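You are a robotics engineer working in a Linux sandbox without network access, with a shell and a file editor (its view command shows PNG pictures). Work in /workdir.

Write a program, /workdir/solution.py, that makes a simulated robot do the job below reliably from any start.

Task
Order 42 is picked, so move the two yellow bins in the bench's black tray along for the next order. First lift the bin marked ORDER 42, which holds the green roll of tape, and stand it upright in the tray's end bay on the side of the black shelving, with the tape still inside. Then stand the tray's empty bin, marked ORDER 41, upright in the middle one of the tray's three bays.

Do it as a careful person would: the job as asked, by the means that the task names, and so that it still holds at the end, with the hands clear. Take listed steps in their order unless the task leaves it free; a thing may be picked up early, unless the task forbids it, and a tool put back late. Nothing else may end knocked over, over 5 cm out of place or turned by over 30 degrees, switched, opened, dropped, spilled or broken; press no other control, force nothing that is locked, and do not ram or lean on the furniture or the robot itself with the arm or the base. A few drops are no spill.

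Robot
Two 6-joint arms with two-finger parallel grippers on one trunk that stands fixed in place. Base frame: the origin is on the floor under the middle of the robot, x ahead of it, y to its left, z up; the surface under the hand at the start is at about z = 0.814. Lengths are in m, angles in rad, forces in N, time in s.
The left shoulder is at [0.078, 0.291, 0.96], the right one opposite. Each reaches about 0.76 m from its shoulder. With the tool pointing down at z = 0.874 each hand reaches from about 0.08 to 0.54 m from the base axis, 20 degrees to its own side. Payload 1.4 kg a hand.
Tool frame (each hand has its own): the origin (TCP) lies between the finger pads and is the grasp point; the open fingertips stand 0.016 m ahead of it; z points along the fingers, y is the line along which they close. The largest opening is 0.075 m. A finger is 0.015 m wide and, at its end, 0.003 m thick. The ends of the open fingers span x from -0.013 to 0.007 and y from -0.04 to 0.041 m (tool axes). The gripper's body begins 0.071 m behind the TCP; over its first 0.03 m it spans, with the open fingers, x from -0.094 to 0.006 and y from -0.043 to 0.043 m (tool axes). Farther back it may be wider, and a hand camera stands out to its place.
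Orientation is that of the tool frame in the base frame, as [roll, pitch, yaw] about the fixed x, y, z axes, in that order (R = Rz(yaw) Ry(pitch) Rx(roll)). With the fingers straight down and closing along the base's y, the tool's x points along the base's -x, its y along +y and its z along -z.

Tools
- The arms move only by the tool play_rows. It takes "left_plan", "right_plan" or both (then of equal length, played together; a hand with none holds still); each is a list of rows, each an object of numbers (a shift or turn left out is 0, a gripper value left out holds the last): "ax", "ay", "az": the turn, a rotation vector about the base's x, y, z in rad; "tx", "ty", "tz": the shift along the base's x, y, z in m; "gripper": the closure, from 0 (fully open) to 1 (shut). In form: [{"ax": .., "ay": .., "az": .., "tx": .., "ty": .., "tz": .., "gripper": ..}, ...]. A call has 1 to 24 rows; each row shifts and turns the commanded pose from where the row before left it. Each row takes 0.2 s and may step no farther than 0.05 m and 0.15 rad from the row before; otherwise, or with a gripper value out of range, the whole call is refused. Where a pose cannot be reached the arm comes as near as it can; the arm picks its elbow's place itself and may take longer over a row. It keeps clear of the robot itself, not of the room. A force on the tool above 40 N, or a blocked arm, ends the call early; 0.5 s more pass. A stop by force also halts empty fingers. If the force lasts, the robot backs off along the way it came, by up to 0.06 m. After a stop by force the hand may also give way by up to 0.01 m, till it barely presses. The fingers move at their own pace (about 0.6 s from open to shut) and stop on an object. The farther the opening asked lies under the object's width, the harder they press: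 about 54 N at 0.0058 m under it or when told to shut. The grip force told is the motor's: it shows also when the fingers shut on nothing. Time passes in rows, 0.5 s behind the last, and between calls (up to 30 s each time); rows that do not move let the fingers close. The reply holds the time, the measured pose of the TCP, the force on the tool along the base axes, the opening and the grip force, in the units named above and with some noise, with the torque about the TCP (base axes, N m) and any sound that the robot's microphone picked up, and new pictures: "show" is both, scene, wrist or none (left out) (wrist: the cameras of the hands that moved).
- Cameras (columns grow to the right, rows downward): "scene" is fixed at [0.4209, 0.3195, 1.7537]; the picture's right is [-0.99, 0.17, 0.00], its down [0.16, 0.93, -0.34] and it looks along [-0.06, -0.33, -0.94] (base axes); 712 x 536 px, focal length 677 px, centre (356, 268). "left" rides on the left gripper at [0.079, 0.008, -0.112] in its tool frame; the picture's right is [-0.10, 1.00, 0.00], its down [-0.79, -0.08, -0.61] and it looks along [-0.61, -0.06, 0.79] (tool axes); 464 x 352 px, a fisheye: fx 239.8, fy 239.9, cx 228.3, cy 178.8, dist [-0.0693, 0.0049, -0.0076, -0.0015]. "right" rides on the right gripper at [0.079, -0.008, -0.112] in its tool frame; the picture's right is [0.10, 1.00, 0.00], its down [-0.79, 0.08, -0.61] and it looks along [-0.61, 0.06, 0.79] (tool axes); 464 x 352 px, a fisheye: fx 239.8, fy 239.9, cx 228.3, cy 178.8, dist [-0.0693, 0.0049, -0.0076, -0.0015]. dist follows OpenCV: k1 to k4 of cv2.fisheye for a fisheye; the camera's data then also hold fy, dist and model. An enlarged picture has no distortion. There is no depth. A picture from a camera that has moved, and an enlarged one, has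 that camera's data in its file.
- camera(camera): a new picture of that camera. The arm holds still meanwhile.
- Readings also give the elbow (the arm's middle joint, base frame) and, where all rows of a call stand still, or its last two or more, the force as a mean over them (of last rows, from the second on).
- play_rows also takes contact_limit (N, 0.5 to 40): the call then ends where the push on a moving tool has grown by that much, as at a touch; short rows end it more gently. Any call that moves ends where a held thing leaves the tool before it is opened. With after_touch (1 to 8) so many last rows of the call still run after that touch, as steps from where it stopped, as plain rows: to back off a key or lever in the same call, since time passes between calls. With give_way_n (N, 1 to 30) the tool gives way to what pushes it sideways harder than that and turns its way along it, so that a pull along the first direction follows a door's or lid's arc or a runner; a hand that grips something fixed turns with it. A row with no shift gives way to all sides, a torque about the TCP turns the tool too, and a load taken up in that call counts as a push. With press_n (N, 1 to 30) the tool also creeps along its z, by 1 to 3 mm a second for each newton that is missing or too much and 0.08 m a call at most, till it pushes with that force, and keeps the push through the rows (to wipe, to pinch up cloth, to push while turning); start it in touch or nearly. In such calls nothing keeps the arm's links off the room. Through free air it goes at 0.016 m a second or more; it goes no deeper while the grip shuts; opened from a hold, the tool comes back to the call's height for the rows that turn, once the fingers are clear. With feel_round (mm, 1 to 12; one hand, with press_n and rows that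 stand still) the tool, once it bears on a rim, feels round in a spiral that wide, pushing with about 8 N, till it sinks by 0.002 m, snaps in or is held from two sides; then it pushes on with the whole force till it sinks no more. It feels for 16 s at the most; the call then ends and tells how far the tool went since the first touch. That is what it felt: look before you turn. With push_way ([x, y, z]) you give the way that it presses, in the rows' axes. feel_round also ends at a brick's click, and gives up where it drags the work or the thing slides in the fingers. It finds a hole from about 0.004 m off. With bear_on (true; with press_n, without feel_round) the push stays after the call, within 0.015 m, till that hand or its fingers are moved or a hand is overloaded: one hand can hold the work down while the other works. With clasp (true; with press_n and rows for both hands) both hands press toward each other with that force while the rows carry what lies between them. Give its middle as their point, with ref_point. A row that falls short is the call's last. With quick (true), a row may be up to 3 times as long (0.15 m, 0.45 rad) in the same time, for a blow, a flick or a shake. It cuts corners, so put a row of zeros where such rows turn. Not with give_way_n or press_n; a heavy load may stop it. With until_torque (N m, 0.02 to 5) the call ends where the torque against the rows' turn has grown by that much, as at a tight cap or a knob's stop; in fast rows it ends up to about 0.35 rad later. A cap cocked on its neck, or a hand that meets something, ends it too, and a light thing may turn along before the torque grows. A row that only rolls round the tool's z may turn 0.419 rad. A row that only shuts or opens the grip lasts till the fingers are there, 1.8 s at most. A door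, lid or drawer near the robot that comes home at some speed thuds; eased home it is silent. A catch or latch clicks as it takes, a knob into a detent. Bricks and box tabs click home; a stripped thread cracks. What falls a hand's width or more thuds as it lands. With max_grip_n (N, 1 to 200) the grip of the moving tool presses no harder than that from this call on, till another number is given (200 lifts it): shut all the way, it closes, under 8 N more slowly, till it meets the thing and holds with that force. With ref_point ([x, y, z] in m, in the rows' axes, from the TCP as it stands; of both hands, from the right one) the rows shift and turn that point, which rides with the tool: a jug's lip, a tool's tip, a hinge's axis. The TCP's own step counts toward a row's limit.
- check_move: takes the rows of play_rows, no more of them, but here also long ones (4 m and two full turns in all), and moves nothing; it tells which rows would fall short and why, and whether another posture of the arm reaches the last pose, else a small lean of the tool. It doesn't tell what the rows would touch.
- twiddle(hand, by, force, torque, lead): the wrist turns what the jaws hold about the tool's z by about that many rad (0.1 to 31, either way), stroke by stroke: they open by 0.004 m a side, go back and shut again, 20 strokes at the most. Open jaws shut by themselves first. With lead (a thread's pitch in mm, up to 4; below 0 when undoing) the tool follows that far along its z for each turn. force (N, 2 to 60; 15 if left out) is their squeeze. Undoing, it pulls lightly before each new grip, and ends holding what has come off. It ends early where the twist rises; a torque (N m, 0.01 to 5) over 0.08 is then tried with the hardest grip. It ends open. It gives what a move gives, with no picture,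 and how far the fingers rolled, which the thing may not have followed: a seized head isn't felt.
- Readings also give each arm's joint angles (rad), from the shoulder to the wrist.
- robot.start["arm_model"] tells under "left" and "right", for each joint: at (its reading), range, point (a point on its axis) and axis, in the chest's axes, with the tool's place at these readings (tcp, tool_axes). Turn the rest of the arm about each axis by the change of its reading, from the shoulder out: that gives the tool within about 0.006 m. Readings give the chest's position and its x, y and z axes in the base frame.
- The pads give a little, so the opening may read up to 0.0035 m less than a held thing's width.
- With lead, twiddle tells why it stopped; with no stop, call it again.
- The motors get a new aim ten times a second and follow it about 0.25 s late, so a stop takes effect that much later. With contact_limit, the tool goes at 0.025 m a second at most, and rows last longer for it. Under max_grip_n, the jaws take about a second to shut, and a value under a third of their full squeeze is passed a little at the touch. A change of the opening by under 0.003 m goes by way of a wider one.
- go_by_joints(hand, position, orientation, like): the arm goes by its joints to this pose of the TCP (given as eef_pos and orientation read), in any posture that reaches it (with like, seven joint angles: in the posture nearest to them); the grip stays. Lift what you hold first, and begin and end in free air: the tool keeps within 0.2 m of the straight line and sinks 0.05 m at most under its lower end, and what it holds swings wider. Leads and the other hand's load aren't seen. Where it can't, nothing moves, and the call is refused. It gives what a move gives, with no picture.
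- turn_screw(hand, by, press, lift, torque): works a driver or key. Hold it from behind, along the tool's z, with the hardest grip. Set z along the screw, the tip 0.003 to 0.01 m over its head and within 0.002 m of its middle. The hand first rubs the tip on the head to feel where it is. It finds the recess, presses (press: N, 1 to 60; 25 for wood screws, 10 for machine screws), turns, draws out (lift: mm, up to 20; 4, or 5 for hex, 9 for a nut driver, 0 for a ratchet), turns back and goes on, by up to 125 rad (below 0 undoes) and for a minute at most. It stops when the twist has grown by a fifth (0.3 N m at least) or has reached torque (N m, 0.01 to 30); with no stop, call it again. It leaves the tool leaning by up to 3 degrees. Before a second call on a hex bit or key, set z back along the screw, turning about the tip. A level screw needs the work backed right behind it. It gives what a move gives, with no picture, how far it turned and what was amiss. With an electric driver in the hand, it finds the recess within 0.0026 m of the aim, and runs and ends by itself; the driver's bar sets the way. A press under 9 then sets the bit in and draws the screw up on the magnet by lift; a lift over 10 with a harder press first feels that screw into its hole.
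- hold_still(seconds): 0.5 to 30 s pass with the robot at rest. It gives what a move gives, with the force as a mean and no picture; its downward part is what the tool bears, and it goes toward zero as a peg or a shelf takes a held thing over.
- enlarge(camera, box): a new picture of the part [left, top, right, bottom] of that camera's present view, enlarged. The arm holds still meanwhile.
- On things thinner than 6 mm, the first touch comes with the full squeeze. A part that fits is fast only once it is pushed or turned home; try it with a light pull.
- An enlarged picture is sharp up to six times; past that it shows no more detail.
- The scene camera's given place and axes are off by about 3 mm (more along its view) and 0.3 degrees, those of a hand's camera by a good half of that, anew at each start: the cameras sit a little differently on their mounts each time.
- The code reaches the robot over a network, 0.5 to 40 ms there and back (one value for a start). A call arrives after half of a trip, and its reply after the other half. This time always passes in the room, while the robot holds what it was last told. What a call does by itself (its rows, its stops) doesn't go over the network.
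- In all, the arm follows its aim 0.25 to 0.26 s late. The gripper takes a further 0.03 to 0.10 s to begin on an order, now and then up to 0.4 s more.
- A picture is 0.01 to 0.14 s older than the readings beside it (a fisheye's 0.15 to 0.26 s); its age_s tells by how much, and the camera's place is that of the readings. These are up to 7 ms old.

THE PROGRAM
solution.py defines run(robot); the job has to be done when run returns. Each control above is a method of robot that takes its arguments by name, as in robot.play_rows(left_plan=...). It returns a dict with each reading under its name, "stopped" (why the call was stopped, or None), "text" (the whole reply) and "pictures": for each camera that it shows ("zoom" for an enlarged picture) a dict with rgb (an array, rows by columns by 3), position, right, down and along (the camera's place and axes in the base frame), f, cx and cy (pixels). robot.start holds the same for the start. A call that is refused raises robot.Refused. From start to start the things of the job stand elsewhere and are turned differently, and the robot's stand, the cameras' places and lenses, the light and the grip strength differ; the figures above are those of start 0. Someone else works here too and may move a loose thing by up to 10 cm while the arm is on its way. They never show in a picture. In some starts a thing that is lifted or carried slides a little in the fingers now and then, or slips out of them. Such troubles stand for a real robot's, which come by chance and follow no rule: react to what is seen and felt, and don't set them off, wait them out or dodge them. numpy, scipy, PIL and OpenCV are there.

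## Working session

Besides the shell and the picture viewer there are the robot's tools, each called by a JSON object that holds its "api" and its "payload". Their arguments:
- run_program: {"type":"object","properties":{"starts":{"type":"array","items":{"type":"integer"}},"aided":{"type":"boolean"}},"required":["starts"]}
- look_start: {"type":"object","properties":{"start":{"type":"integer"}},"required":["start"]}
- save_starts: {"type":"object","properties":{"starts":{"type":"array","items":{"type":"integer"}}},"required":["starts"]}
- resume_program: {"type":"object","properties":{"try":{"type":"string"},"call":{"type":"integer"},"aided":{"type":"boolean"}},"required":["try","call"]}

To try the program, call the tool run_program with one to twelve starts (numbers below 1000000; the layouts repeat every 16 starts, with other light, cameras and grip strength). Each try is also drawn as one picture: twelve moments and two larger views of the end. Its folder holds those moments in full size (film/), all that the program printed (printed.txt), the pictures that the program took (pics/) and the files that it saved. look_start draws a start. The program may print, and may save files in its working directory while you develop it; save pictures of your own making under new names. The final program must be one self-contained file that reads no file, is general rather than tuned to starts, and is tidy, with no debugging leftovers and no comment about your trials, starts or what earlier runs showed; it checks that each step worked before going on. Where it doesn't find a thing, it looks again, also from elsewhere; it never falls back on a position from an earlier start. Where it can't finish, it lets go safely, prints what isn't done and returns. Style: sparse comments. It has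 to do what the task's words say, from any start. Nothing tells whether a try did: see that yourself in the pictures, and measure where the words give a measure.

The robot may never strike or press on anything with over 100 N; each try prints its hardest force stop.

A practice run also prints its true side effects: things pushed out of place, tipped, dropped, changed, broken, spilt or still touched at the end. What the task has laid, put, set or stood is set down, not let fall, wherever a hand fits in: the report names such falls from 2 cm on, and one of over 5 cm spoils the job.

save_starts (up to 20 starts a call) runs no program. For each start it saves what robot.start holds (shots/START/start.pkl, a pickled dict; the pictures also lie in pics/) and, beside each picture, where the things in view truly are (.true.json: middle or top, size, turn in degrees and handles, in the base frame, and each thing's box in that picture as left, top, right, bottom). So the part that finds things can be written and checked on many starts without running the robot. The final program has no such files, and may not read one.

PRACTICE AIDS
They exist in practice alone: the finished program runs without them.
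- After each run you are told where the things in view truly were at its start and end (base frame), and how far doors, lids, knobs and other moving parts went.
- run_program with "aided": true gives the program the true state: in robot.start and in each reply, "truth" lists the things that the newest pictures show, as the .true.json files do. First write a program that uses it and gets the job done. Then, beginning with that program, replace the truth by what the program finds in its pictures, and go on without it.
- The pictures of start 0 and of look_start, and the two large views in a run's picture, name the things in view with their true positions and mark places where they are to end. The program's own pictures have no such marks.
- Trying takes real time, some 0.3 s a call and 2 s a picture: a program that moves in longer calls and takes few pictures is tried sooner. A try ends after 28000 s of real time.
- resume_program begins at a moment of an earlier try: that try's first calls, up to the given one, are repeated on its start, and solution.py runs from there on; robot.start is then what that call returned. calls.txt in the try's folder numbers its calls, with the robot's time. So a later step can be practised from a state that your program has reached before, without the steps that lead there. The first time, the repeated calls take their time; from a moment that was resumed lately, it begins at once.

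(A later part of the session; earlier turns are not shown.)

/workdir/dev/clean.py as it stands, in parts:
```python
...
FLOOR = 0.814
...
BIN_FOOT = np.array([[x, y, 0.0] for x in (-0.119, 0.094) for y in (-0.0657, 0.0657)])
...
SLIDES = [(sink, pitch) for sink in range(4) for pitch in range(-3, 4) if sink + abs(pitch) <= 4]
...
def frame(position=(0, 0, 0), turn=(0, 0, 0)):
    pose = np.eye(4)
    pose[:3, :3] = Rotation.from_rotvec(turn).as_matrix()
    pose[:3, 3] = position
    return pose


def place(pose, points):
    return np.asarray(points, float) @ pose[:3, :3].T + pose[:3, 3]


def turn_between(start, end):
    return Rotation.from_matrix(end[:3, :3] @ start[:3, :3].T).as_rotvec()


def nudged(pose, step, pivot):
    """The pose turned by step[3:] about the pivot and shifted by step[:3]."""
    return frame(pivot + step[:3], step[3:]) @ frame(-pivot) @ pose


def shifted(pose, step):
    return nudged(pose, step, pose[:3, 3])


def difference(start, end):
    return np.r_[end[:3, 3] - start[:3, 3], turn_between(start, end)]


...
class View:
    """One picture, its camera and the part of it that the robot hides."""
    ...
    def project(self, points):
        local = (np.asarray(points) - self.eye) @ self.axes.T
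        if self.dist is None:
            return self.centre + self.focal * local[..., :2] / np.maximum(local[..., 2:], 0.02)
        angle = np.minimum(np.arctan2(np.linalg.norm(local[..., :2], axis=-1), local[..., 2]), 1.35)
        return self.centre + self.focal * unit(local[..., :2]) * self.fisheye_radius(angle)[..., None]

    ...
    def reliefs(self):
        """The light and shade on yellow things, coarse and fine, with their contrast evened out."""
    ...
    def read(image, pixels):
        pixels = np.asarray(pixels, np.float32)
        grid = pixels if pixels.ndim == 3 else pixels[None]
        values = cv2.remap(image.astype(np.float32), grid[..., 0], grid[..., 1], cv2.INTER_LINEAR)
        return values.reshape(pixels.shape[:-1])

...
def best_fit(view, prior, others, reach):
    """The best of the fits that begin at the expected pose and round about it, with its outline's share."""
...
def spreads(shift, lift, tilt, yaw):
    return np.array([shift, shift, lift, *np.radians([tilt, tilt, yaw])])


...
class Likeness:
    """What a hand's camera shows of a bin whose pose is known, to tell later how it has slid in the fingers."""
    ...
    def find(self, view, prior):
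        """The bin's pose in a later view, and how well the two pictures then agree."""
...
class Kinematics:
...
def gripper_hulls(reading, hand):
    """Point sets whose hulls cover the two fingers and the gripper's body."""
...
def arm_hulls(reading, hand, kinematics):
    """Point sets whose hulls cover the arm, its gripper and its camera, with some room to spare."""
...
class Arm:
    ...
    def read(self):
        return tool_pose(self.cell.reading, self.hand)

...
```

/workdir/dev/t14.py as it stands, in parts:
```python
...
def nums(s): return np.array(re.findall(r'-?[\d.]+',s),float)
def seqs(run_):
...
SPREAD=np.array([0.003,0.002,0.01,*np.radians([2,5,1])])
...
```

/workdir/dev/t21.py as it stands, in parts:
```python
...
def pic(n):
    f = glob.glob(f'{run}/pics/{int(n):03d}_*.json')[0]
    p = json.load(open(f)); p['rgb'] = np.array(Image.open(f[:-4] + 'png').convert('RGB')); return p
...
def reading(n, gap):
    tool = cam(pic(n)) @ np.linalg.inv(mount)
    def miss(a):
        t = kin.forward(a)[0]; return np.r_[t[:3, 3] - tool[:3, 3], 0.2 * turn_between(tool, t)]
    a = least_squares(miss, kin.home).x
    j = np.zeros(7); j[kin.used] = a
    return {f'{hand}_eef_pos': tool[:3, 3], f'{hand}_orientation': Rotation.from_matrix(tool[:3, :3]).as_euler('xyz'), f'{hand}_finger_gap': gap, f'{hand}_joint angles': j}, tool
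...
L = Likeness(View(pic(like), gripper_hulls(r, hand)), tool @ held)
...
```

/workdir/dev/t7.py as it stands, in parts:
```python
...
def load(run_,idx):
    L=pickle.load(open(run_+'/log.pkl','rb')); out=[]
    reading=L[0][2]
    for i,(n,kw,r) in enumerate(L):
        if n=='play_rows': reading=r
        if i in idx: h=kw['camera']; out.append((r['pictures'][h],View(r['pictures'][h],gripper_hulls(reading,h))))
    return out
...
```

View /tmp/a.png

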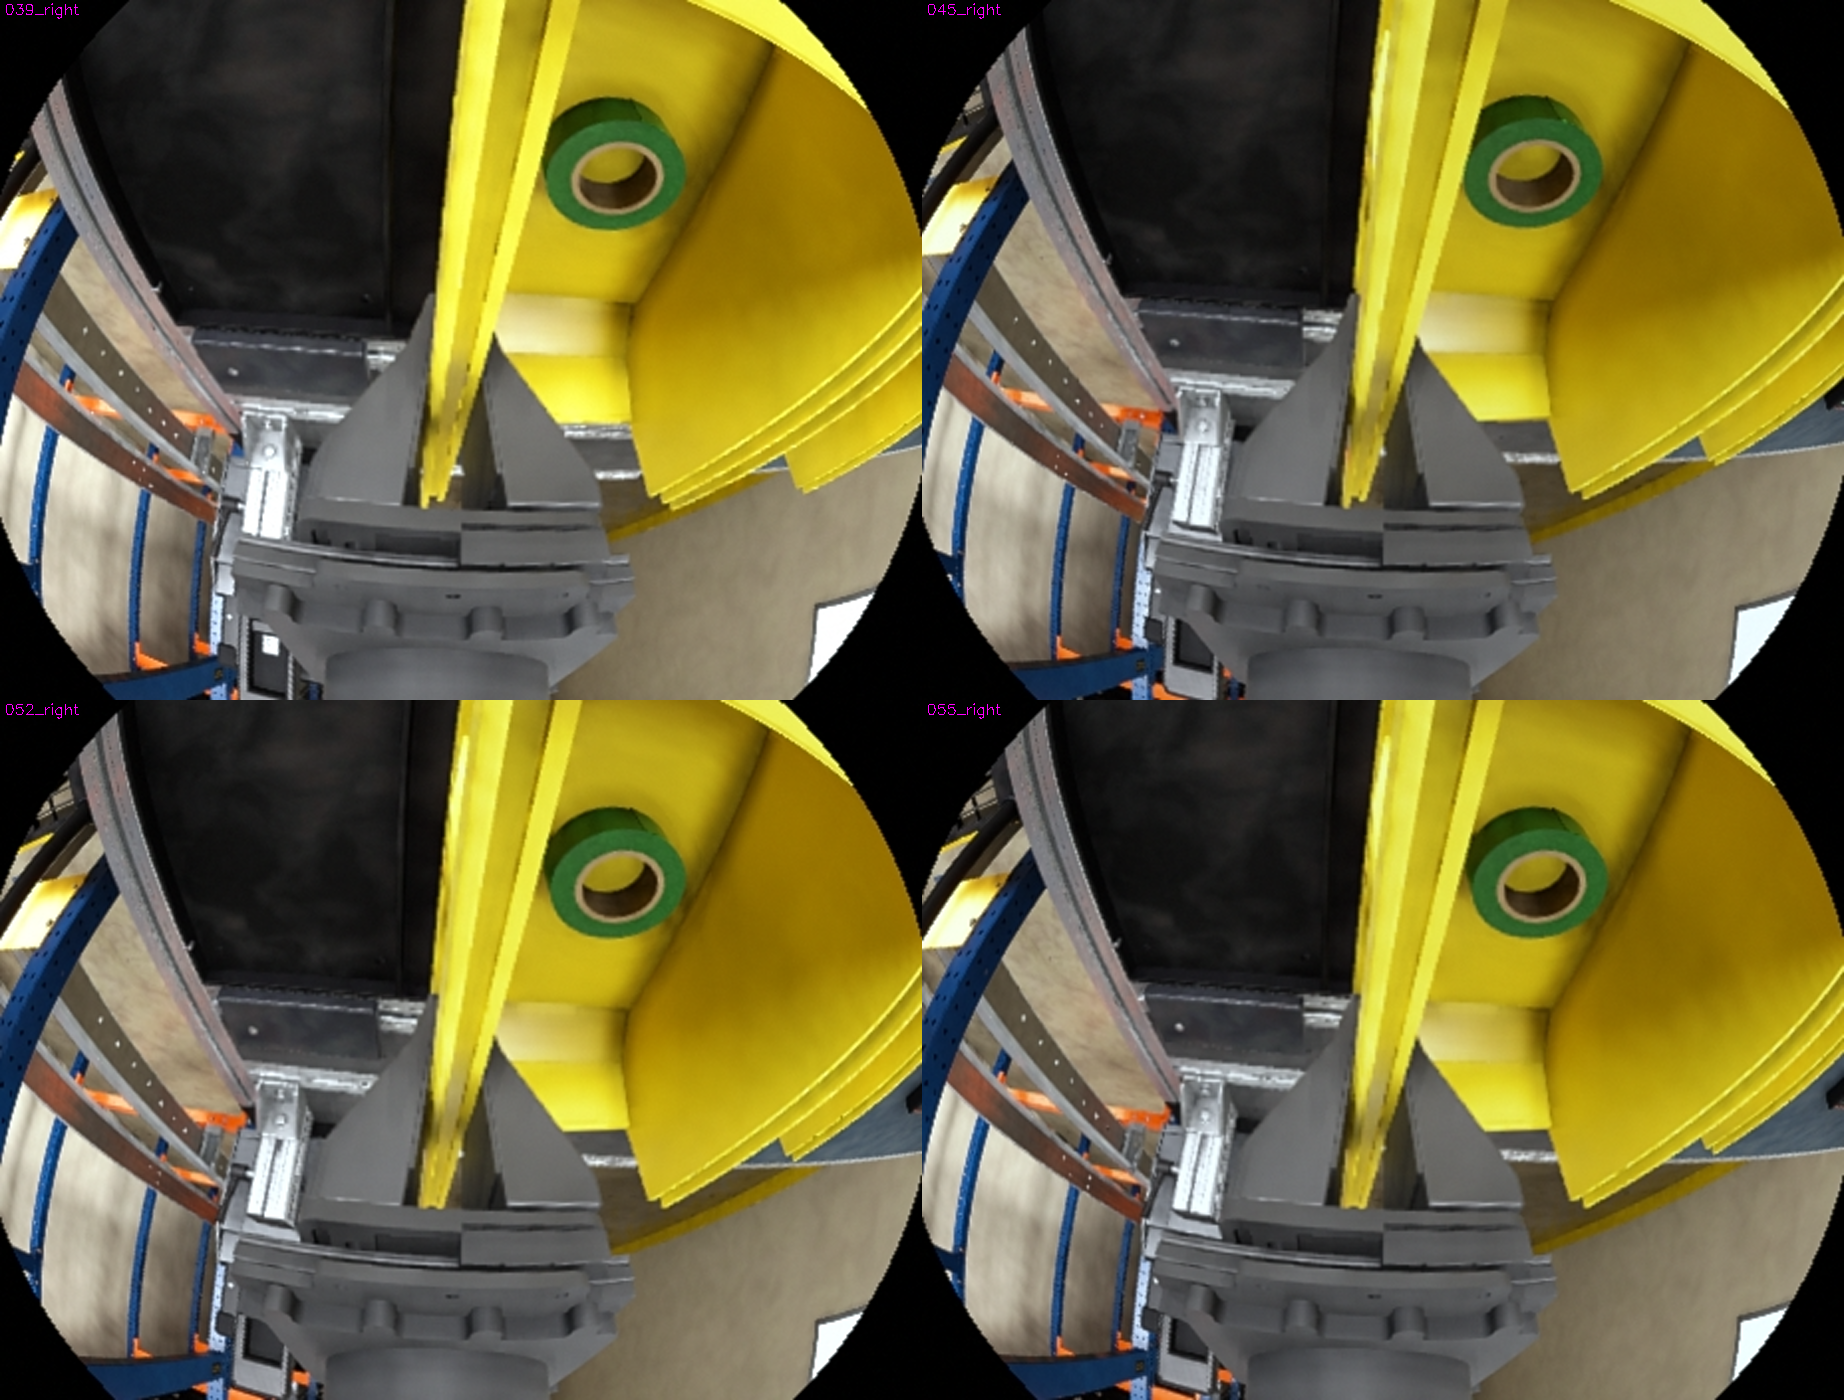

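```bash
cd /workdir && cat > dev/t22.py <<'EOF'
import sys
sys.argv = 'x runs/020_start3201 runs/021_start3201 right 26 27 28 35 39'.split()
exec(open('dev/t21.py').read())
v0 = View(pic(39), gripper_hulls(r, hand)); t0 = tool
r, tool = reading(45, 0.011)
v1 = View(pic(45), gripper_hulls(r, hand))
spread = np.array([0.003, 0.002, 0.01, *np.radians([2, 5, 1])])
seen, ag = L.find(v1, (tool @ held, tool[:3, 3], spread))
p0 = v0.project(place(t0 @ held, L.points)); p1 = v1.project(place(seen, L.points))
ims = []
for v, n, p in ((v0, 39, p0), (v1, 45, p1)):
    rel = list(v.reliefs())[1]
    im = np.clip(128 + 50 * rel, 0, 255).astype(np.uint8); im = cv2.cvtColor(cv2.resize(im, None, fx=2, fy=2), cv2.COLOR_GRAY2BGR)
    ims.append(im)
a = ims[0].copy()
for q, w in zip(p0, L.weights): cv2.circle(a, tuple(int(x) for x in 2 * q + .5), 1, (0, 0, 255), -1)
b = ims[1].copy()
for q, u in list(zip(p0, p1))[::12]: cv2.line(b, tuple(int(x) for x in 2 * q + .5), tuple(int(x) for x in 2 * u + .5), (0, 0, 255), 1); cv2.circle(b, tuple(int(x) for x in 2 * u + .5), 2, (255, 0, 0), -1)
cv2.imwrite('/tmp/a.png', np.vstack([np.hstack(ims), np.hstack([a, b])]))
EOF
python3 dev/t22.py
```

```text
start [23 7 0 | -0.0 -0.0 -0.2] other [44 173 -0 | 0.0 -0.0 0.2]
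err [-1 6 1 | 2.9 -2.8 -0.7] 0.9738562091503268
39 tool [15 -60 100 | -1.3 -20.1 0.8] bin [23 7 0 | -0.0 -0.0 -0.2] foot [0. 0. 0. 0.] grasp [-9 -61 101 | 1.4 -22.9 -0.2] err [-1 6 1 | 2.9 -2.8 -0.7]
```

View /tmp/a.png

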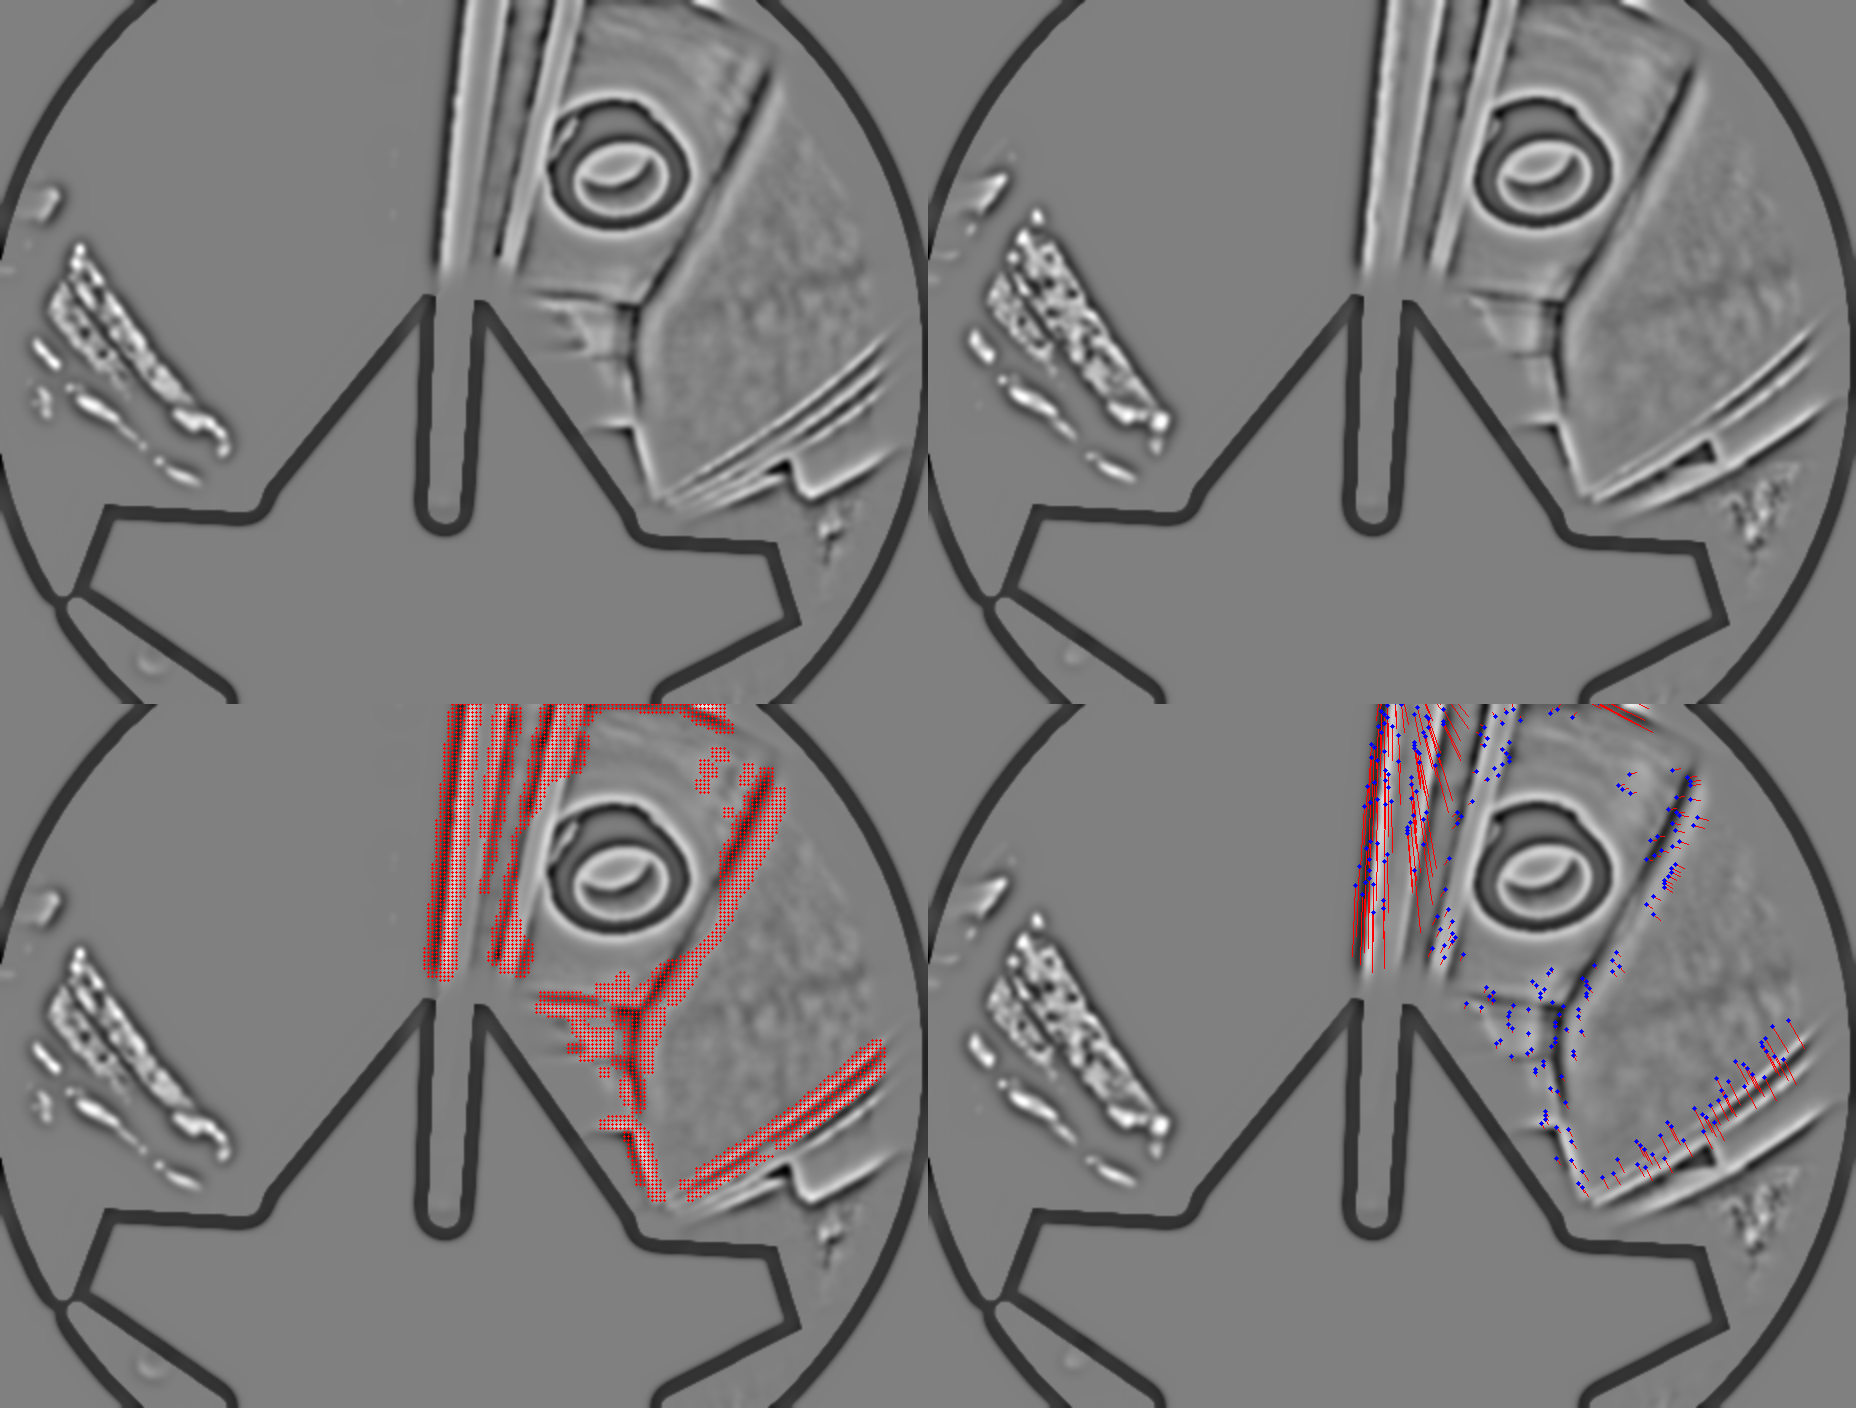

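```bash
cd /workdir && for d in $(ls runs | cut -c1-3 | sort -u); do echo $d $(ls -d runs/${d}_* | wc -l) $(ls runs/${d}_*/log.pkl 2>/dev/null | wc -l) $(grep -l TRUE runs/${d}_*/trace.txt 2>/dev/null | wc -l); done; nproc; time python3 dev/t14.py runs/019_* runs/021_* | cut -c1-330
```

```text
002 1 0 0
003 1 0 0
004 1 0 0
005 1 0 0
006 8 0 0
007 8 0 0
008 1 1 0
009 8 8 0
010 8 8 8
011 6 6 6
012 4 4 4
013 8 8 8
014 8 0 0
015 8 0 0
016 1 0 0
017 1 0 0
018 2 2 2
019 12 12 12
020 12 0 0
021 3 3 3
022 1 0 0
2
019_start2400 r [-0  1  2  0 84|z1 t-1 f2] [-0  0  2  0 86|z1 t-0 f2] [-0 -0  3  0 83|z-0 t-0 f-0] [-0 -0  3  0 83|z-1 t1 f-2] [-0 -0  3  0 80|z-0 t1 f-2]
019_start2400 l [-1  1 -2  0 50|z-1 t-1 f1] [ 0  0 -2 -0 54|z0 t-1 f2] [ 1 -9 -4 -2 60|z7 t2 f3] [ 1 -2 -3  0 61|z2 t-1 f3] [ 2 -2 -3  0 61|z2 t-1 f3]
019_start2401 r [-1  1  1 -0 77|z-1 t-2 f2] [-0  0  2 -0 86|z-2 t-2 f1] [ 0 -1  2 -0 86|z-1 t-0 f-1] [ 1 -1  2  0 87|z-1 t-0 f-1] [ 2 -2  3 -0 85|z-1 t1 f-2]
019_start2401 l [-1 -0 -3  0 81|z2 t-1 f2] [-2 -1 -3  0 85|z2 t-0 f2] [-2 -1 -3  0 81|z1 t-1 f2] [-3 -1 -3 -0 79|z1 t-1 f4] [-3 -1 -3  0 81|z3 t-0 f5] [-2 -1 -3  0 77|z4 t-1 f5]
019_start2402 r [-1  1  2  0 73|z-1 t-1 f1] [-1  1  2  0 77|z-1 t-1 f2] [-1  1  3  0 76|z-1 t-1 f-0] [-1  0  3  0 74|z-2 t-1 f-1] [-1 -1  3  0 72|z-2 t1 f-2] [-1 -1  3  4 67|z-2 t-1 f0] [-1 -2  3  4 68|z-3 t-0 f-2]
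019_start2402 l [ 1 -0 -2  5 78|z1 t-0 f4] [ 1 -0 -2  5 86|z1 t-0 f2] [-0  0 -2  5 85|z1 t0 f1] [-1  0 -2  5 81|z0 t1 f1] [-0 -0 -2  5 78|z1 t-0 f3] [-1  0 -2  5 85|z2 t-1 f2]
019_start2403 r [-0  3  2  0 63|z1 t-1 f2] [-0  2  2  0 66|z0 t-1 f2] [ 0  2  3  1 63|z-1 t-0 f-0] [ 0 -0  3  0 67|z0 t1 f-0] [ 1 -0  3  0 69|z-1 t1 f1] [ 1 -1  3  1 68|z-1 t-0 f1]
019_start2403 l [-0 -0 -3  0 86|z2 t-0 f2] [-0  0 -3  0 91|z1 t-1 f3] [-0  0 -3  0 88|z1 t-1 f2] [-0  0 -3  0 84|z1 t-1 f2] [-0 -0 -3  0 89|z2 t-1 f2] [-0 -1 -3  0 87|z3 t-0 f3]
019_start2405 r [-1  1  2  0 72|z0 t-1 f2] [-1  1  3  0 83|z1 t-1 f2] [-1  0  3  0 85|z1 t-1 f2] [-1 -1  3 -0 84|z1 t0 f1] [-0 -1  4 -0 83|z0 t-1 f1] [ 0 -1  4  0 80|z-1 t-0 f-1]
019_start2405 l [-0 11 -0  3 88|z1 t0 f1] [-1 11 -0  3 87|z1 t0 f1] [-1 11 -0  3 86|z1 t0 f1] [-1 11 -0  3 83|z1 t0 f1] [-1 11 -0  3 85|z2 t0 f2] [-1 17 -1  2 82|z5 t-1 f8] [-1 17 -1  2 79|z1 t-0 f1]
019_start2407 r [ 0  1  1  0 77|z1 t-1 f3] [ 0  1  2 -0 80|z1 t-1 f2] [ 1 -0  2  5 74|z0 t-0 f2] [ 1 -1  2  5 81|z-1 t-1 f-0] [ 1 -1  2  5 78|z-1 t0 f-1] [ 2 -1  2  5 77|z-3 t0 f-2]
019_start2407 l [-0  0 -2 -0 83|z0 t-0 f2] [-1  0 -2 -0 84|z1 t-1 f2] [-0  6 -0  1 90|z1 t0 f0] [-0  7 -0  1 93|z1 t-1 f2] [-0  7 -0  1 89|z1 t-1 f3] [ 0  6 -0  3 26]
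019_start2407 l [-1  4 -2  2 84|z2 t-2 f4] [-1  5 -2  2 77|z2 t0 f1] [-3  4 -2  2 80|z2 t0 f3] [-2  4 -2  2 81|z3 t0 f3]
019_start2409 r [-1  2  0 -0 89|z-1 t-2 f4] [-1  2  0 -0 91|z-1 t-1 f1] [-1  2  0 -0 88|z-2 t0 f-0] [-2  2  0 -0 84|z-1 t-1 f-0] [-1  2  0 -0 79|z-3 t1 f-2] [-1  2  0 -0 75|z-2 t2 f-3]
019_start2409 l [-0  1  0 -0 93|z-1 t-2 f1] [-0  1  0  0 88|z-2 t1 f-2] [-0  1  0 -0 84|z-1 t-0 f-2] [-0  1  0 -0 82|z-1 t-0 f0] [-1  1  0 -0 80|z-0 t0 f-2]
019_start2411 r [-0  0  2  0 75|z2 t-1 f3] [-1  1  3  0 87|z-0 t-1 f1] [-0 -0  3  0 86|z-0 t1 f-1] [-0 -0  3  0 84|z-1 t1 f-1] [-0 -0  3  0 84|z-2 t0 f-2]
019_start2411 l [ 0  1 -2  0 77|z0 t-1 f2] [-1  0 -2  0 79|z0 t-1 f0] [-1  0 -2  0 79|z0 t1 f-0] [-1 -0 -3 -0 74|z0 t-1 f1] [-0  0 -2  0 75|z1 t-0 f1] [-0 -0 -3  0 71|z1 t-0 f1]
019_start2412 r [ 1  1  1  0 79|z2 t-2 f4] [ 1 -0  2  0 81|z2 t-1 f3] [ 1 -0  2  0 84|z1 t-1 f2] [ 2 -2  2  0 79|z1 t1 f1] [ 2 -2  3 -0 78|z0 t-0 f1]
019_start2412 l [ 0 -0 -2  0 90|z0 t-1 f3] [ 1 -0 -2  0 89|z1 t-0 f1] [ 2 -0 -2  0 90|z1 t1 f-0] [ 3 -0 -2  0 88|z1 t0 f0] [ 3 -2 -2  3 87|z0 t-0 f1] [ 3 -2 -2  3 82|z2 t1 f2]
019_start2413 r [-0 -0  1  0 83|z0 t-0 f2] [-0 -0  1  0 85|z1 t-0 f2] [-0  0  1  0 86|z-0 t-1 f0] [-0 -0  2  0 85|z-0 t-1 f0] [-0 -0  2  0 84|z-1 t1 f-1] [-1  0  2  0 79|z-2 t0 f-1]
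019_start2413 l [ 1 15  1  7 64|z-12 t-2 f-5] [ 1 16  2  8 70|z-13 t-2 f-9] [ 0 17  2  8 69|z-14 t-3 f-10] [ 0 18  2  8 66|z-14 t-3 f-9] [ 0 18  2  8 67|z-14 t-3 f-11] [ 1 18  2  8 67|z-14 t-3 f-10] [ 0 18  2  8 67|z-13 t-4 f-10] [ 0 18  2  8 68|z-14 t-3 f-9] [ 1 18  2  8 69|z-14 t-3 f-8]
019_start2414 r [ 0  1  2 -0 77|z1 t-2 f4] [ 1  0  2  0 83|z2 t-1 f2] [ 1 -0  2  0 85|z1 t-1 f2] [ 2 -1  3  0 85|z1 t-0 f1] [ 3 -1  3  0 83|z1 t-1 f1] [ 3 -1  3  0 85|z0 t-0 f0]
019_start2414 l [-0  1 -1  0 75|z0 t-1 f2] [-1  0 -2 -0 75|z0 t-2 f3] [-1  0 -1 -0 72|z1 t-0 f1] [-1 -0 -1 -0 75|z2 t0 f1] [-1 -0 -2 -0 71|z3 t1 f1]
019_start2415 r [-1  1  3 -0 83|z0 t-1 f2] [-0 -0  3 -0 90|z1 t-1 f2] [ 0 -1  4 -0 91|z1 t0 f1] [ 0 -1  4 -0 91|z0 t0 f0] [ 0 -1  4  0 90|z-1 t-1 f1] [ 1 -1  4 -0 90|z-1 t-1 f-1]
019_start2415 l [-1  0 -3  0 81|z1 t-0 f2] [-1  0 -3  0 84|z1 t-1 f1] [-1  0 -3  0 80|z-0 t-0 f-0] [-1 -0 -3  0 78|z1 t-0 f2] [-1 -1 -3  0 80|z2 t-0 f2] [-1 -1 -3  0 74|z2 t-0 f3]
021_start3201 r [-0  2  0  0 75|z-4 t-3 f0] [-0  3  1  0 76|z-5 t-1 f-2] [-1  2  1  0 76|z-5 t-1 f-4] [-1 13 -1  2 71|z-13 t3 f-16] [-1 14 -1  2 72|z-13 t4 f-19] [-2 15 -2  1 74|z-15 t0 f-13]
021_start3201 l [-0  1 -2 -0 53|z0 t-2 f3] [-0  1 -2 -0 54|z0 t-0 f2] [-0  1 -2 -0 56|z0 t-0 f1] [-0  1 -2 -0 54|z1 t-1 f3] [ 0  0 -2  0 54|z2 t-0 f4] [ 1  0 -3  0 54|z4 t-0 f5]
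021_start3208 r [ 0 17  0  2 82|z2 t0 f3]
021_start3208 r [ 0  3  1  0 79|z-0 t-2 f3] [ 0  1  2  0 88|z1 t-1 f2] [ 1 -0  3 -0 88|z1 t-0 f1] [ 1 -1  3  0 88|z1 t0 f1] [ 1 -1  3  0 86|z1 t-1 f2] [ 1 -2  3 -0 85|z2 t0 f1]
021_start3208 l [-0  1 -1 -0 67|z1 t-1 f3] [-0 -1 -2 -0 73|z2 t-2 f3] [ 1 -0 -2  0 70|z3 t-2 f3] [ 2 -1 -2  0 76|z4 t-2 f7] [ 3 -1 -2  0 72|z5 t-1 f6]
021_start3210 r [-0  1  1  0 76|z-1 t-2 f1] [ 0  0  2  0 76|z-1 t-1 f-1] [-0 -0  2  0 76|z-2 t0 f-2] [-0 -1  2  2 73|z-3 t0 f-2] [ 0 -2  2  4 69|z-3 t-0 f-1] [ 0 -2  2  4 76|z-4 t-1 f-3]
021_start3210 l [ 0 -0 -2 -0 85|z0 t-1 f2] [ 0 -0 -2 -0 89|z0 t-0 f-0] [ 0 -0 -2 -0 88|z1 t-0 f0] [ 0 -0 -2 -0 81|z0 t-1 f2] [ 0 -1 -2 -0 84|z2 t-1 f3] [ 0 -1 -2  0 82|z2 t-1 f4]
Likeness 181 mean [ 0.03 -2.86 -0.53 -0.52  0.44  0.79  0.23] sd [3.15 4.13 3.87 1.03 3.62 0.09 0.02] p95 [ 6.5  7.8 12.4  2.3  9.2] max [ 8.8 11.7 14.4  4.4 19.9] minA 0.5
real	0m23.990s
user	0m45.510s
sys	0m0.868s
```

```bash
cd /workdir && cat > dev/t23.py <<'EOF'
# candidates of the tracker, with the scene camera's opinion and the truth
import sys,pickle,re,glob,time,os
os.environ['OMP_NUM_THREADS']='1'; os.environ['OPENBLAS_NUM_THREADS']='1'
sys.path.insert(0,'dev')
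from t14 import *
def others(run_):
    out=[]
    for l in open(run_+'/trace.txt'):
        if l.startswith('survey'):
            c=nums(l.split('est [')[1].split(']')[0])/1000; y=float(l.split('] y')[1].split()[0])
            out.append((int(l.split('#')[1].split()[0]),frame((c[0],c[1],FLOOR),(0,0,np.radians(y)))))
    return out
def cands(self, view, prior):
    guess, pivot, spread = prior
    levels = [(relief, np.gradient(relief), values) for relief, values in zip(view.reliefs(), self.values)]
    def pixels(step): return view.project(place(nudged(guess, step * spread, pivot), self.points))
    out=[]
    for sink, pitch in SLIDES:
        step = np.array([0, 0, -sink, 0, pitch, 0], float)
        at = pixels(step)
        flow = np.stack([(pixels(step + 1e-3 * e) - at) / 1e-3 for e in np.eye(6)], -1)
        for relief, (down, right), values in levels:
            for _ in range(6):
                miss = view.read(relief, at) - values
                slope = view.read(right, at) * flow[:, 0].T + view.read(down, at) * flow[:, 1].T
                weights = self.weights * (view.read(view.free, at) > 0.9)
                weighted = 100 * slope * weights / np.hypot(1, miss / 0.5)
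                step -= np.linalg.solve(weighted @ slope.T + np.eye(6), weighted @ miss + step)
                at = pixels(step)
        if weights.sum() > 0.4:
            (a, both), (_, b) = np.cov(view.read(relief, at), values, aweights=weights)
            out.append((both / np.sqrt(a * b + 1e-9) - 0.01 * step @ step, step, nudged(guess, step * spread, pivot)))
    out.sort(key=lambda c:-c[0]); keep=[]
    for c in out:
        if c[0]>out[0][0]-0.25 and all(np.linalg.norm(c[1]-k[1])>0.5 for k in keep): keep.append(c)
    return keep[:4]
def one(run_):
    txt=[]; start=pickle.load(open(run_+'/log.pkl','rb'))[0][2]; kin={h:Kinematics(start,h) for h in ('left','right')}; O=others(run_)
    for h,held,err,items in seqs(run_):
        ref=Likeness(items[0][2],items[0][1]@held); h0=held
        last=[o for o in O if o[0]<items[0][0]][-2:]; b0=items[0][1]@held
        other=max(last,key=lambda o:np.linalg.norm(o[1][:2,3]-b0[:2,3]))[1]
        for i,tool,v,tr_,zoom,reading in items[1:]:
            if not tr_: continue
            Z=View(zoom,[u for hh in kin for u in arm_hulls(reading,hh,kin[hh])])
            s=f'{run_[5:]:12s} {h[0]} {i:3d}'; best=None; C=cands(ref,v,(tool@held,tool[:3,3],SPREAD))
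            for a,step,seen in C:
                hd=np.linalg.inv(tool)@seen; hand=shifted(tool,err)
                prior=(hand@hd,hand[:3,3],spreads(0.006,0.003,1.2,1.2))
                pose,share=best_fit(Z,prior,[other],14)
                dr=np.r_[place(pose,place(np.linalg.inv(prior[0]),prior[1]))-prior[1],turn_between(prior[0],pose)]/prior[2]
                p=hand@hd; c=place(p,(0,0,.0635)); t=min(tr_,key=lambda t:np.linalg.norm(np.array(t['centre'])-c))
                d=difference(np.linalg.inv(h0),np.linalg.inv(hd)); ez=(c-t['centre'])[2]*1000
                s+=f' [{d[2]*1000:3.0f}{np.degrees(d[3]):3.0f}{np.degrees(d[4]):3.0f} L{a*100:.0f} S{share*100:.0f} d{dr@dr:.1f}|z{ez:.0f} f{(place(p,BIN_FOOT)[:,2].min()-t["foot_top_z"][0])*1000:.0f}]'
                sc=a+0.5*share
                if best is None or sc>best[0]: best=(sc,hd,ez)
            held=best[1]
            if len(C)>1 or abs(best[2])>6: txt.append(s)
    return '\n'.join(txt)
if __name__=='__main__':
    with Pool(2) as p: print('\n'.join(t for t in p.map(one,sys.argv[1:],1) if t))
EOF
time python3 dev/t23.py runs/019_* runs/021_* > /tmp/c.txt; wc -l /tmp/c.txt; grep -E "2413|3201|2400|2405" /tmp/c.txt | cut -c1-200
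```

```text
179 /tmp/c.txt
019_start2400 r  20 [  1  2  0 L84 S100 d1.7|z1 f2] [  3  1 -0 L74 S100 d0.6|z1 f2] [  2  1  0 L71 S100 d1.1|z1 f2] [  3  2 -2 L68 S100 d6.4|z-1 f-4]
019_start2400 r  24 [  0  2  0 L86 S99 d1.9|z1 f2] [  1  1  1 L72 S98 d1.5|z1 f1] [ 14 -1  2 L67 S99 d7.7|z-9 f-14] [ 12  1 -1 L61 S99 d9.2|z-10 f-9]
019_start2400 r  27 [ -0  3  0 L83 S100 d2.2|z-0 f-0] [ 13 -0  2 L68 S98 d7.9|z-10 f-14] [ 11  1 -0 L63 S99 d8.9|z-10 f-11] [  9  0  2 L60 S99 d6.0|z-7 f-11]
019_start2400 r  30 [ -0  3  0 L83 S100 d2.7|z-1 f-2] [  1  2  0 L73 S100 d2.7|z-1 f-3] [ 11  0  2 L67 S95 d7.0|z-9 f-15] [ 13  0 -1 L59 S100 d14.8|z-11 f-17]
019_start2400 r  33 [ -0  3  0 L80 S100 d3.1|z-0 f-2] [  1  3 -2 L71 S100 d8.0|z-2 f-7] [ 12  0  2 L67 S97 d8.7|z-10 f-15] [ 11  1 -2 L57 S100 d16.4|z-10 f-16]
019_start2400 l  59 [  1 -2  0 L50 S84 d1.2|z-1 f1] [  1 -2 -0 L48 S83 d1.5|z0 f1] [ 10  1  0 L38 S95 d1.0|z-5 f-2] [ 13  4 -0 L38 S91 d0.6|z-6 f-6]
019_start2400 l  62 [  0 -2 -0 L54 S87 d2.0|z0 f2] [ -0 -3 -0 L52 S87 d2.9|z-0 f1] [  3 -2 -1 L47 S87 d1.8|z-2 f-1] [  7 -1  2 L32 S89 d0.8|z-5 f-6]
019_start2400 l  66 [ -9 -4 -2 L60 S86 d3.8|z7 f3] [ -1 -3  0 L60 S84 d0.3|z1 f2]
019_start2400 l  69 [ -2 -3  0 L61 S91 d0.4|z2 f3] [-11 -5 -3 L54 S88 d6.2|z9 f5] [ -8 -4 -2 L52 S90 d3.7|z6 f4] [ -8 -5 -5 L39 S87 d13.9|z6 f-1]
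019_start2400 l  72 [ -2 -3  0 L61 S94 d0.4|z2 f3] [ -9 -4 -3 L54 S95 d4.3|z7 f3]
019_start2405 r  20 [  1  2  0 L72 S99 d0.8|z0 f2] [  3  1  0 L68 S98 d0.3|z0 f3] [  7  0  1 L60 S97 d1.8|z-3 f-2] [  3  2 -2 L59 S99 d3.3|z-1 f-4]
019_start2405 r  23 [  1  3  0 L83 S98 d0.6|z1 f2] [  2  2  0 L76 S98 d1.2|z1 f1] [  6  1  1 L69 S98 d3.8|z-3 f-5] [ 11  1  3 L65 S95 d3.1|z-7 f-12]
019_start2405 r  26 [  0  3  0 L85 S99 d0.3|z1 f2] [  1  2 -0 L76 S99 d0.4|z1 f1] [  6  1  1 L71 S99 d2.7|z-2 f-5] [ 10  1  2 L71 S99 d6.1|z-6 f-12]
019_start2405 r  29 [ -1  3 -0 L84 S100 d0.4|z1 f1] [  1  2  0 L76 S100 d0.3|z-0 f-1] [ 10  1  2 L75 S100 d3.7|z-7 f-13] [  5  1  1 L72 S100 d1.6|z-3 f-7]
019_start2405 r  32 [ -1  4 -0 L83 S99 d0.9|z0 f1] [  0  3 -0 L75 S99 d0.3|z-0 f0] [ 10  1  2 L75 S98 d3.1|z-8 f-14] [  3  2  1 L73 S99 d0.6|z-2 f-5]
019_start2405 r  35 [ -1  4  0 L80 S100 d1.3|z-1 f-1] [  1  3  0 L73 S100 d0.3|z-2 f-2] [  9  2  2 L73 S98 d4.1|z-8 f-14] [  5  2  1 L70 S99 d1.9|z-5 f-9]
019_start2405 l  61 [ 11 -0  3 L88 S98 d0.5|z1 f1] [ 11 -0  2 L81 S99 d0.4|z1 f3] [ 11  0  3 L80 S98 d1.0|z1 f1] [ 11  0  0 L65 S98 d3.5|z0 f6]
019_start2405 l  66 [ 11 -0  3 L87 S98 d0.3|z1 f1] [ 11  0  3 L81 S98 d0.9|z1 f1] [ 11 -0  2 L79 S98 d0.7|z1 f-0]
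019_start2405 l  70 [ 11 -0  3 L86 S99 d0.3|z1 f1] [ 12  0  3 L80 S99 d1.0|z1 f0] [ 11 -0  2 L78 S99 d0.7|z1 f-0] [ 13  0  1 L65 S99 d3.3|z-1 f-4]
019_start2405 l  73 [ 11 -0  3 L83 S100 d0.3|z1 f1] [ 11 -0  2 L76 S100 d0.5|z1 f1] [ 12 -0  4 L68 S99 d0.9|z0 f-2] [  8  0 -0 L63 S100 d4.0|z3 f-1]
019_start2405 l  76 [ 11 -0  3 L85 S100 d0.7|z2 f2] [ 10 -0  2 L79 S100 d0.7|z2 f1] [ 11 -0  3 L78 S100 d0.9|z2 f2] [  9 -0  0 L66 S100 d2.8|z3 f-1]
019_start2405 l  79 [ 17 -1  2 L82 S100 d2.8|z5 f8] [ 16 -1  1 L74 S100 d2.7|z5 f7] [ 17 -1  4 L66 S87 d4.6|z5 f6] [ 16 -1 -1 L59 S100 d2.2|z5 f3]
019_start2405 l  85 [ 17 -1  2 L79 S96 d1.0|z1 f1] [ 19 -0 -0 L67 S99 d3.7|z-1 f-3] [ 18 -1  4 L62 S98 d1.8|z1 f-3]
019_start2413 r  22 [ -0  1  0 L83 S100 d1.1|z0 f2] [  2  1  0 L67 S100 d1.5|z-0 f3]
019_start2413 r  25 [ -0  1  0 L85 S98 d1.0|z1 f2] [  1  1  0 L68 S98 d1.5|z0 f1] [ -4  3 -1 L61 S100 d2.2|z2 f-1]
019_start2413 r  29 [  0  1  0 L86 S99 d1.5|z-0 f0] [  2  1  0 L72 S99 d2.7|z-1 f-1] [ -4  3 -1 L64 S99 d1.9|z1 f-1]
019_start2413 r  32 [ -0  2  0 L85 S99 d1.6|z-0 f0] [  2  1  0 L71 S99 d3.1|z-1 f-1] [ -4  3 -1 L62 S99 d2.6|z1 f-1]
019_start2413 r  35 [ -0  2  0 L84 S98 d1.8|z-1 f-1] [  2  1  0 L70 S98 d3.5|z-2 f-3] [ -4  3 -1 L62 S99 d2.9|z-0 f-1]
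019_start2413 r  38 [  0  2  0 L79 S99 d2.4|z-2 f-1] [  2  1  1 L64 S98 d3.4|z-3 f-3] [ -4  3 -1 L57 S100 d3.8|z-1 f-1]
019_start2413 l  65 [ 15  1  7 L64 S77 d6.6|z-12 f-5] [ 16  1  4 L55 S73 d10.5|z-14 f0] [  7  0  5 L54 S100 d20.3|z-6 f7] [ 22  2  1 L42 S56 d14.2|z-20 f-0]
019_start2413 l  69 [ 16  2  8 L69 S86 d11.8|z-13 f-8] [ 17  1  6 L65 S69 d7.2|z-14 f-9] [ 10  1  6 L59 S96 d21.5|z-8 f-2] [ 11  1  4 L56 S95 d31.4|z-9 f-6]
019_start2413 l  72 [ 17  2  8 L68 S66 d3.2|z-14 f-10] [ 19  2  6 L65 S66 d6.4|z-16 f-15] [ 14  1  5 L58 S83 d14.6|z-12 f-11]
019_start2413 l  75 [ 17  2  8 L66 S63 d2.8|z-14 f-9] [ 21  3  7 L63 S61 d4.5|z-17 f-14] [ 22  2  5 L59 S63 d7.3|z-19 f-19]
019_start2413 l  78 [ 18  2  8 L67 S66 d2.6|z-14 f-11] [ 21  2  6 L65 S58 d15.6|z-17 f-16]
019_start2413 l  81 [ 18  2  8 L67 S69 d4.3|z-14 f-10] [ 22  3  6 L64 S60 d17.4|z-17 f-17]
019_start2413 l  84 [ 18  2  8 L67 S63 d17.4|z-14 f-10]
019_start2413 l  87 [ 18  2  8 L68 S66 d7.3|z-14 f-8] [ 21  3  7 L65 S67 d3.5|z-17 f-12]
019_start2413 l  90 [ 18  2  8 L69 S65 d6.4|z-14 f-9] [ 21  3  7 L66 S67 d3.6|z-16 f-12]
021_start3201 r  20 [  2  0  0 L75 S98 d2.3|z-4 f0] [  2  1 -1 L72 S98 d2.5|z-4 f-1] [ 14 -2  1 L71 S84 d1.4|z-13 f-12] [  6 -0  1 L65 S88 d1.0|z-7 f-3]
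021_start3201 r  24 [  3  1  0 L76 S97 d3.2|z-5 f-2] [  2  1 -1 L73 S94 d3.3|z-5 f-4] [  7 -0  1 L69 S84 d1.1|z-8 f-8] [ 10  0  3 L64 S83 d1.6|z-11 f-14]
021_start3201 r  27 [  2  1  0 L76 S79 d1.7|z-5 f-4] [ 12 -1  2 L73 S68 d0.9|z-12 f-17] [  7 -0  1 L69 S74 d1.1|z-8 f-9] [  9 -1  1 L67 S68 d1.1|z-10 f-11]
021_start3201 r  30 [ 13 -1  2 L71 S79 d1.0|z-13 f-16] [  2  1  0 L71 S89 d8.3|z-4 f-6] [  3  1 -1 L67 S85 d8.6|z-5 f-8] [  6  0  1 L65 S85 d10.0|z-7 f-8]
021_start3201 r  33 [ 12 -1  2 L69 S84 d1.7|z-12 f-18] [  1  1 -0 L67 S97 d9.8|z-4 f-6] [  3  0 -2 L59 S90 d3.2|z-5 f-11]
021_start3201 r  37 [  2  1 -0 L69 S90 d9.4|z-4 f-1] [ 12 -1  2 L68 S82 d1.8|z-12 f-8] [  3  1 -2 L64 S85 d10.7|z-6 f-5] [  8 -0  1 L62 S86 d1.5|z-9 f-6]
021_start3201 l  78 [  1 -2 -0 L53 S94 d0.6|z0 f3] [  5 -1 -1 L44 S93 d4.5|z-2 f-1] [  6 -1  1 L43 S94 d3.5|z-3 f-1] [  7  0 -0 L41 S94 d7.4|z-3 f2]
021_start3201 l  81 [  1 -2 -0 L54 S98 d0.8|z0 f2] [  6 -1  1 L40 S98 d4.2|z-3 f-4] [ -4 -3 -2 L34 S98 d3.8|z4 f0] [  9 -0  3 L33 S98 d9.3|z-5 f-9]
021_start3201 l  85 [  1 -2 -0 L56 S97 d0.5|z0 f1] [ -8 -4 -3 L45 S96 d6.0|z6 f2] [  5 -1  1 L40 S97 d3.2|z-3 f-6]
021_start3201 l  88 [  1 -2 -0 L54 S90 d0.5|z1 f3] [  9 -1  2 L34 S89 d6.5|z-5 f-8] [  2 -2 -3 L32 S90 d3.6|z-1 f-3] [  3 -4  3 L30 S89 d5.3|z-3 f-10]
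021_start3201 l  91 [  0 -2  0 L54 S88 d0.7|z2 f4] [  3 -4  3 L29 S88 d4.5|z-2 f-8]
021_start3201 l  94 [  0 -3  0 L54 S89 d1.0|z4 f5] [ -6 -4 -2 L43 S88 d3.4|z8 f6] [  4 -5  3 L30 S88 d4.3|z-1 f-6]
real	2m4.982s
user	4m5.215s
sys	0m0.405s
```

```bash
cd /workdir && ls runs/019_start2413/pics | grep left.png | tr '\n' ' '; python3 - <<'EOF'
import pickle, cv2, numpy as np
L=pickle.load(open('runs/019_start2413/log.pkl','rb'))
ims=[cv2.resize(L[i][2]['pictures']['left']['rgb'][...,::-1],None,fx=2,fy=2,interpolation=cv2.INTER_CUBIC) for i in (60,65,69,81)]
cv2.imwrite('/tmp/a.png',np.vstack([np.hstack(ims[:2]),np.hstack(ims[2:])]))
EOF
```

```text
000_left.png 059_left.png 064_left.png 069_left.png 075_left.png 079_left.png 083_left.png 086_left.png 090_left.png 093_left.png 096_left.png 100_left.png 103_left.png 
```

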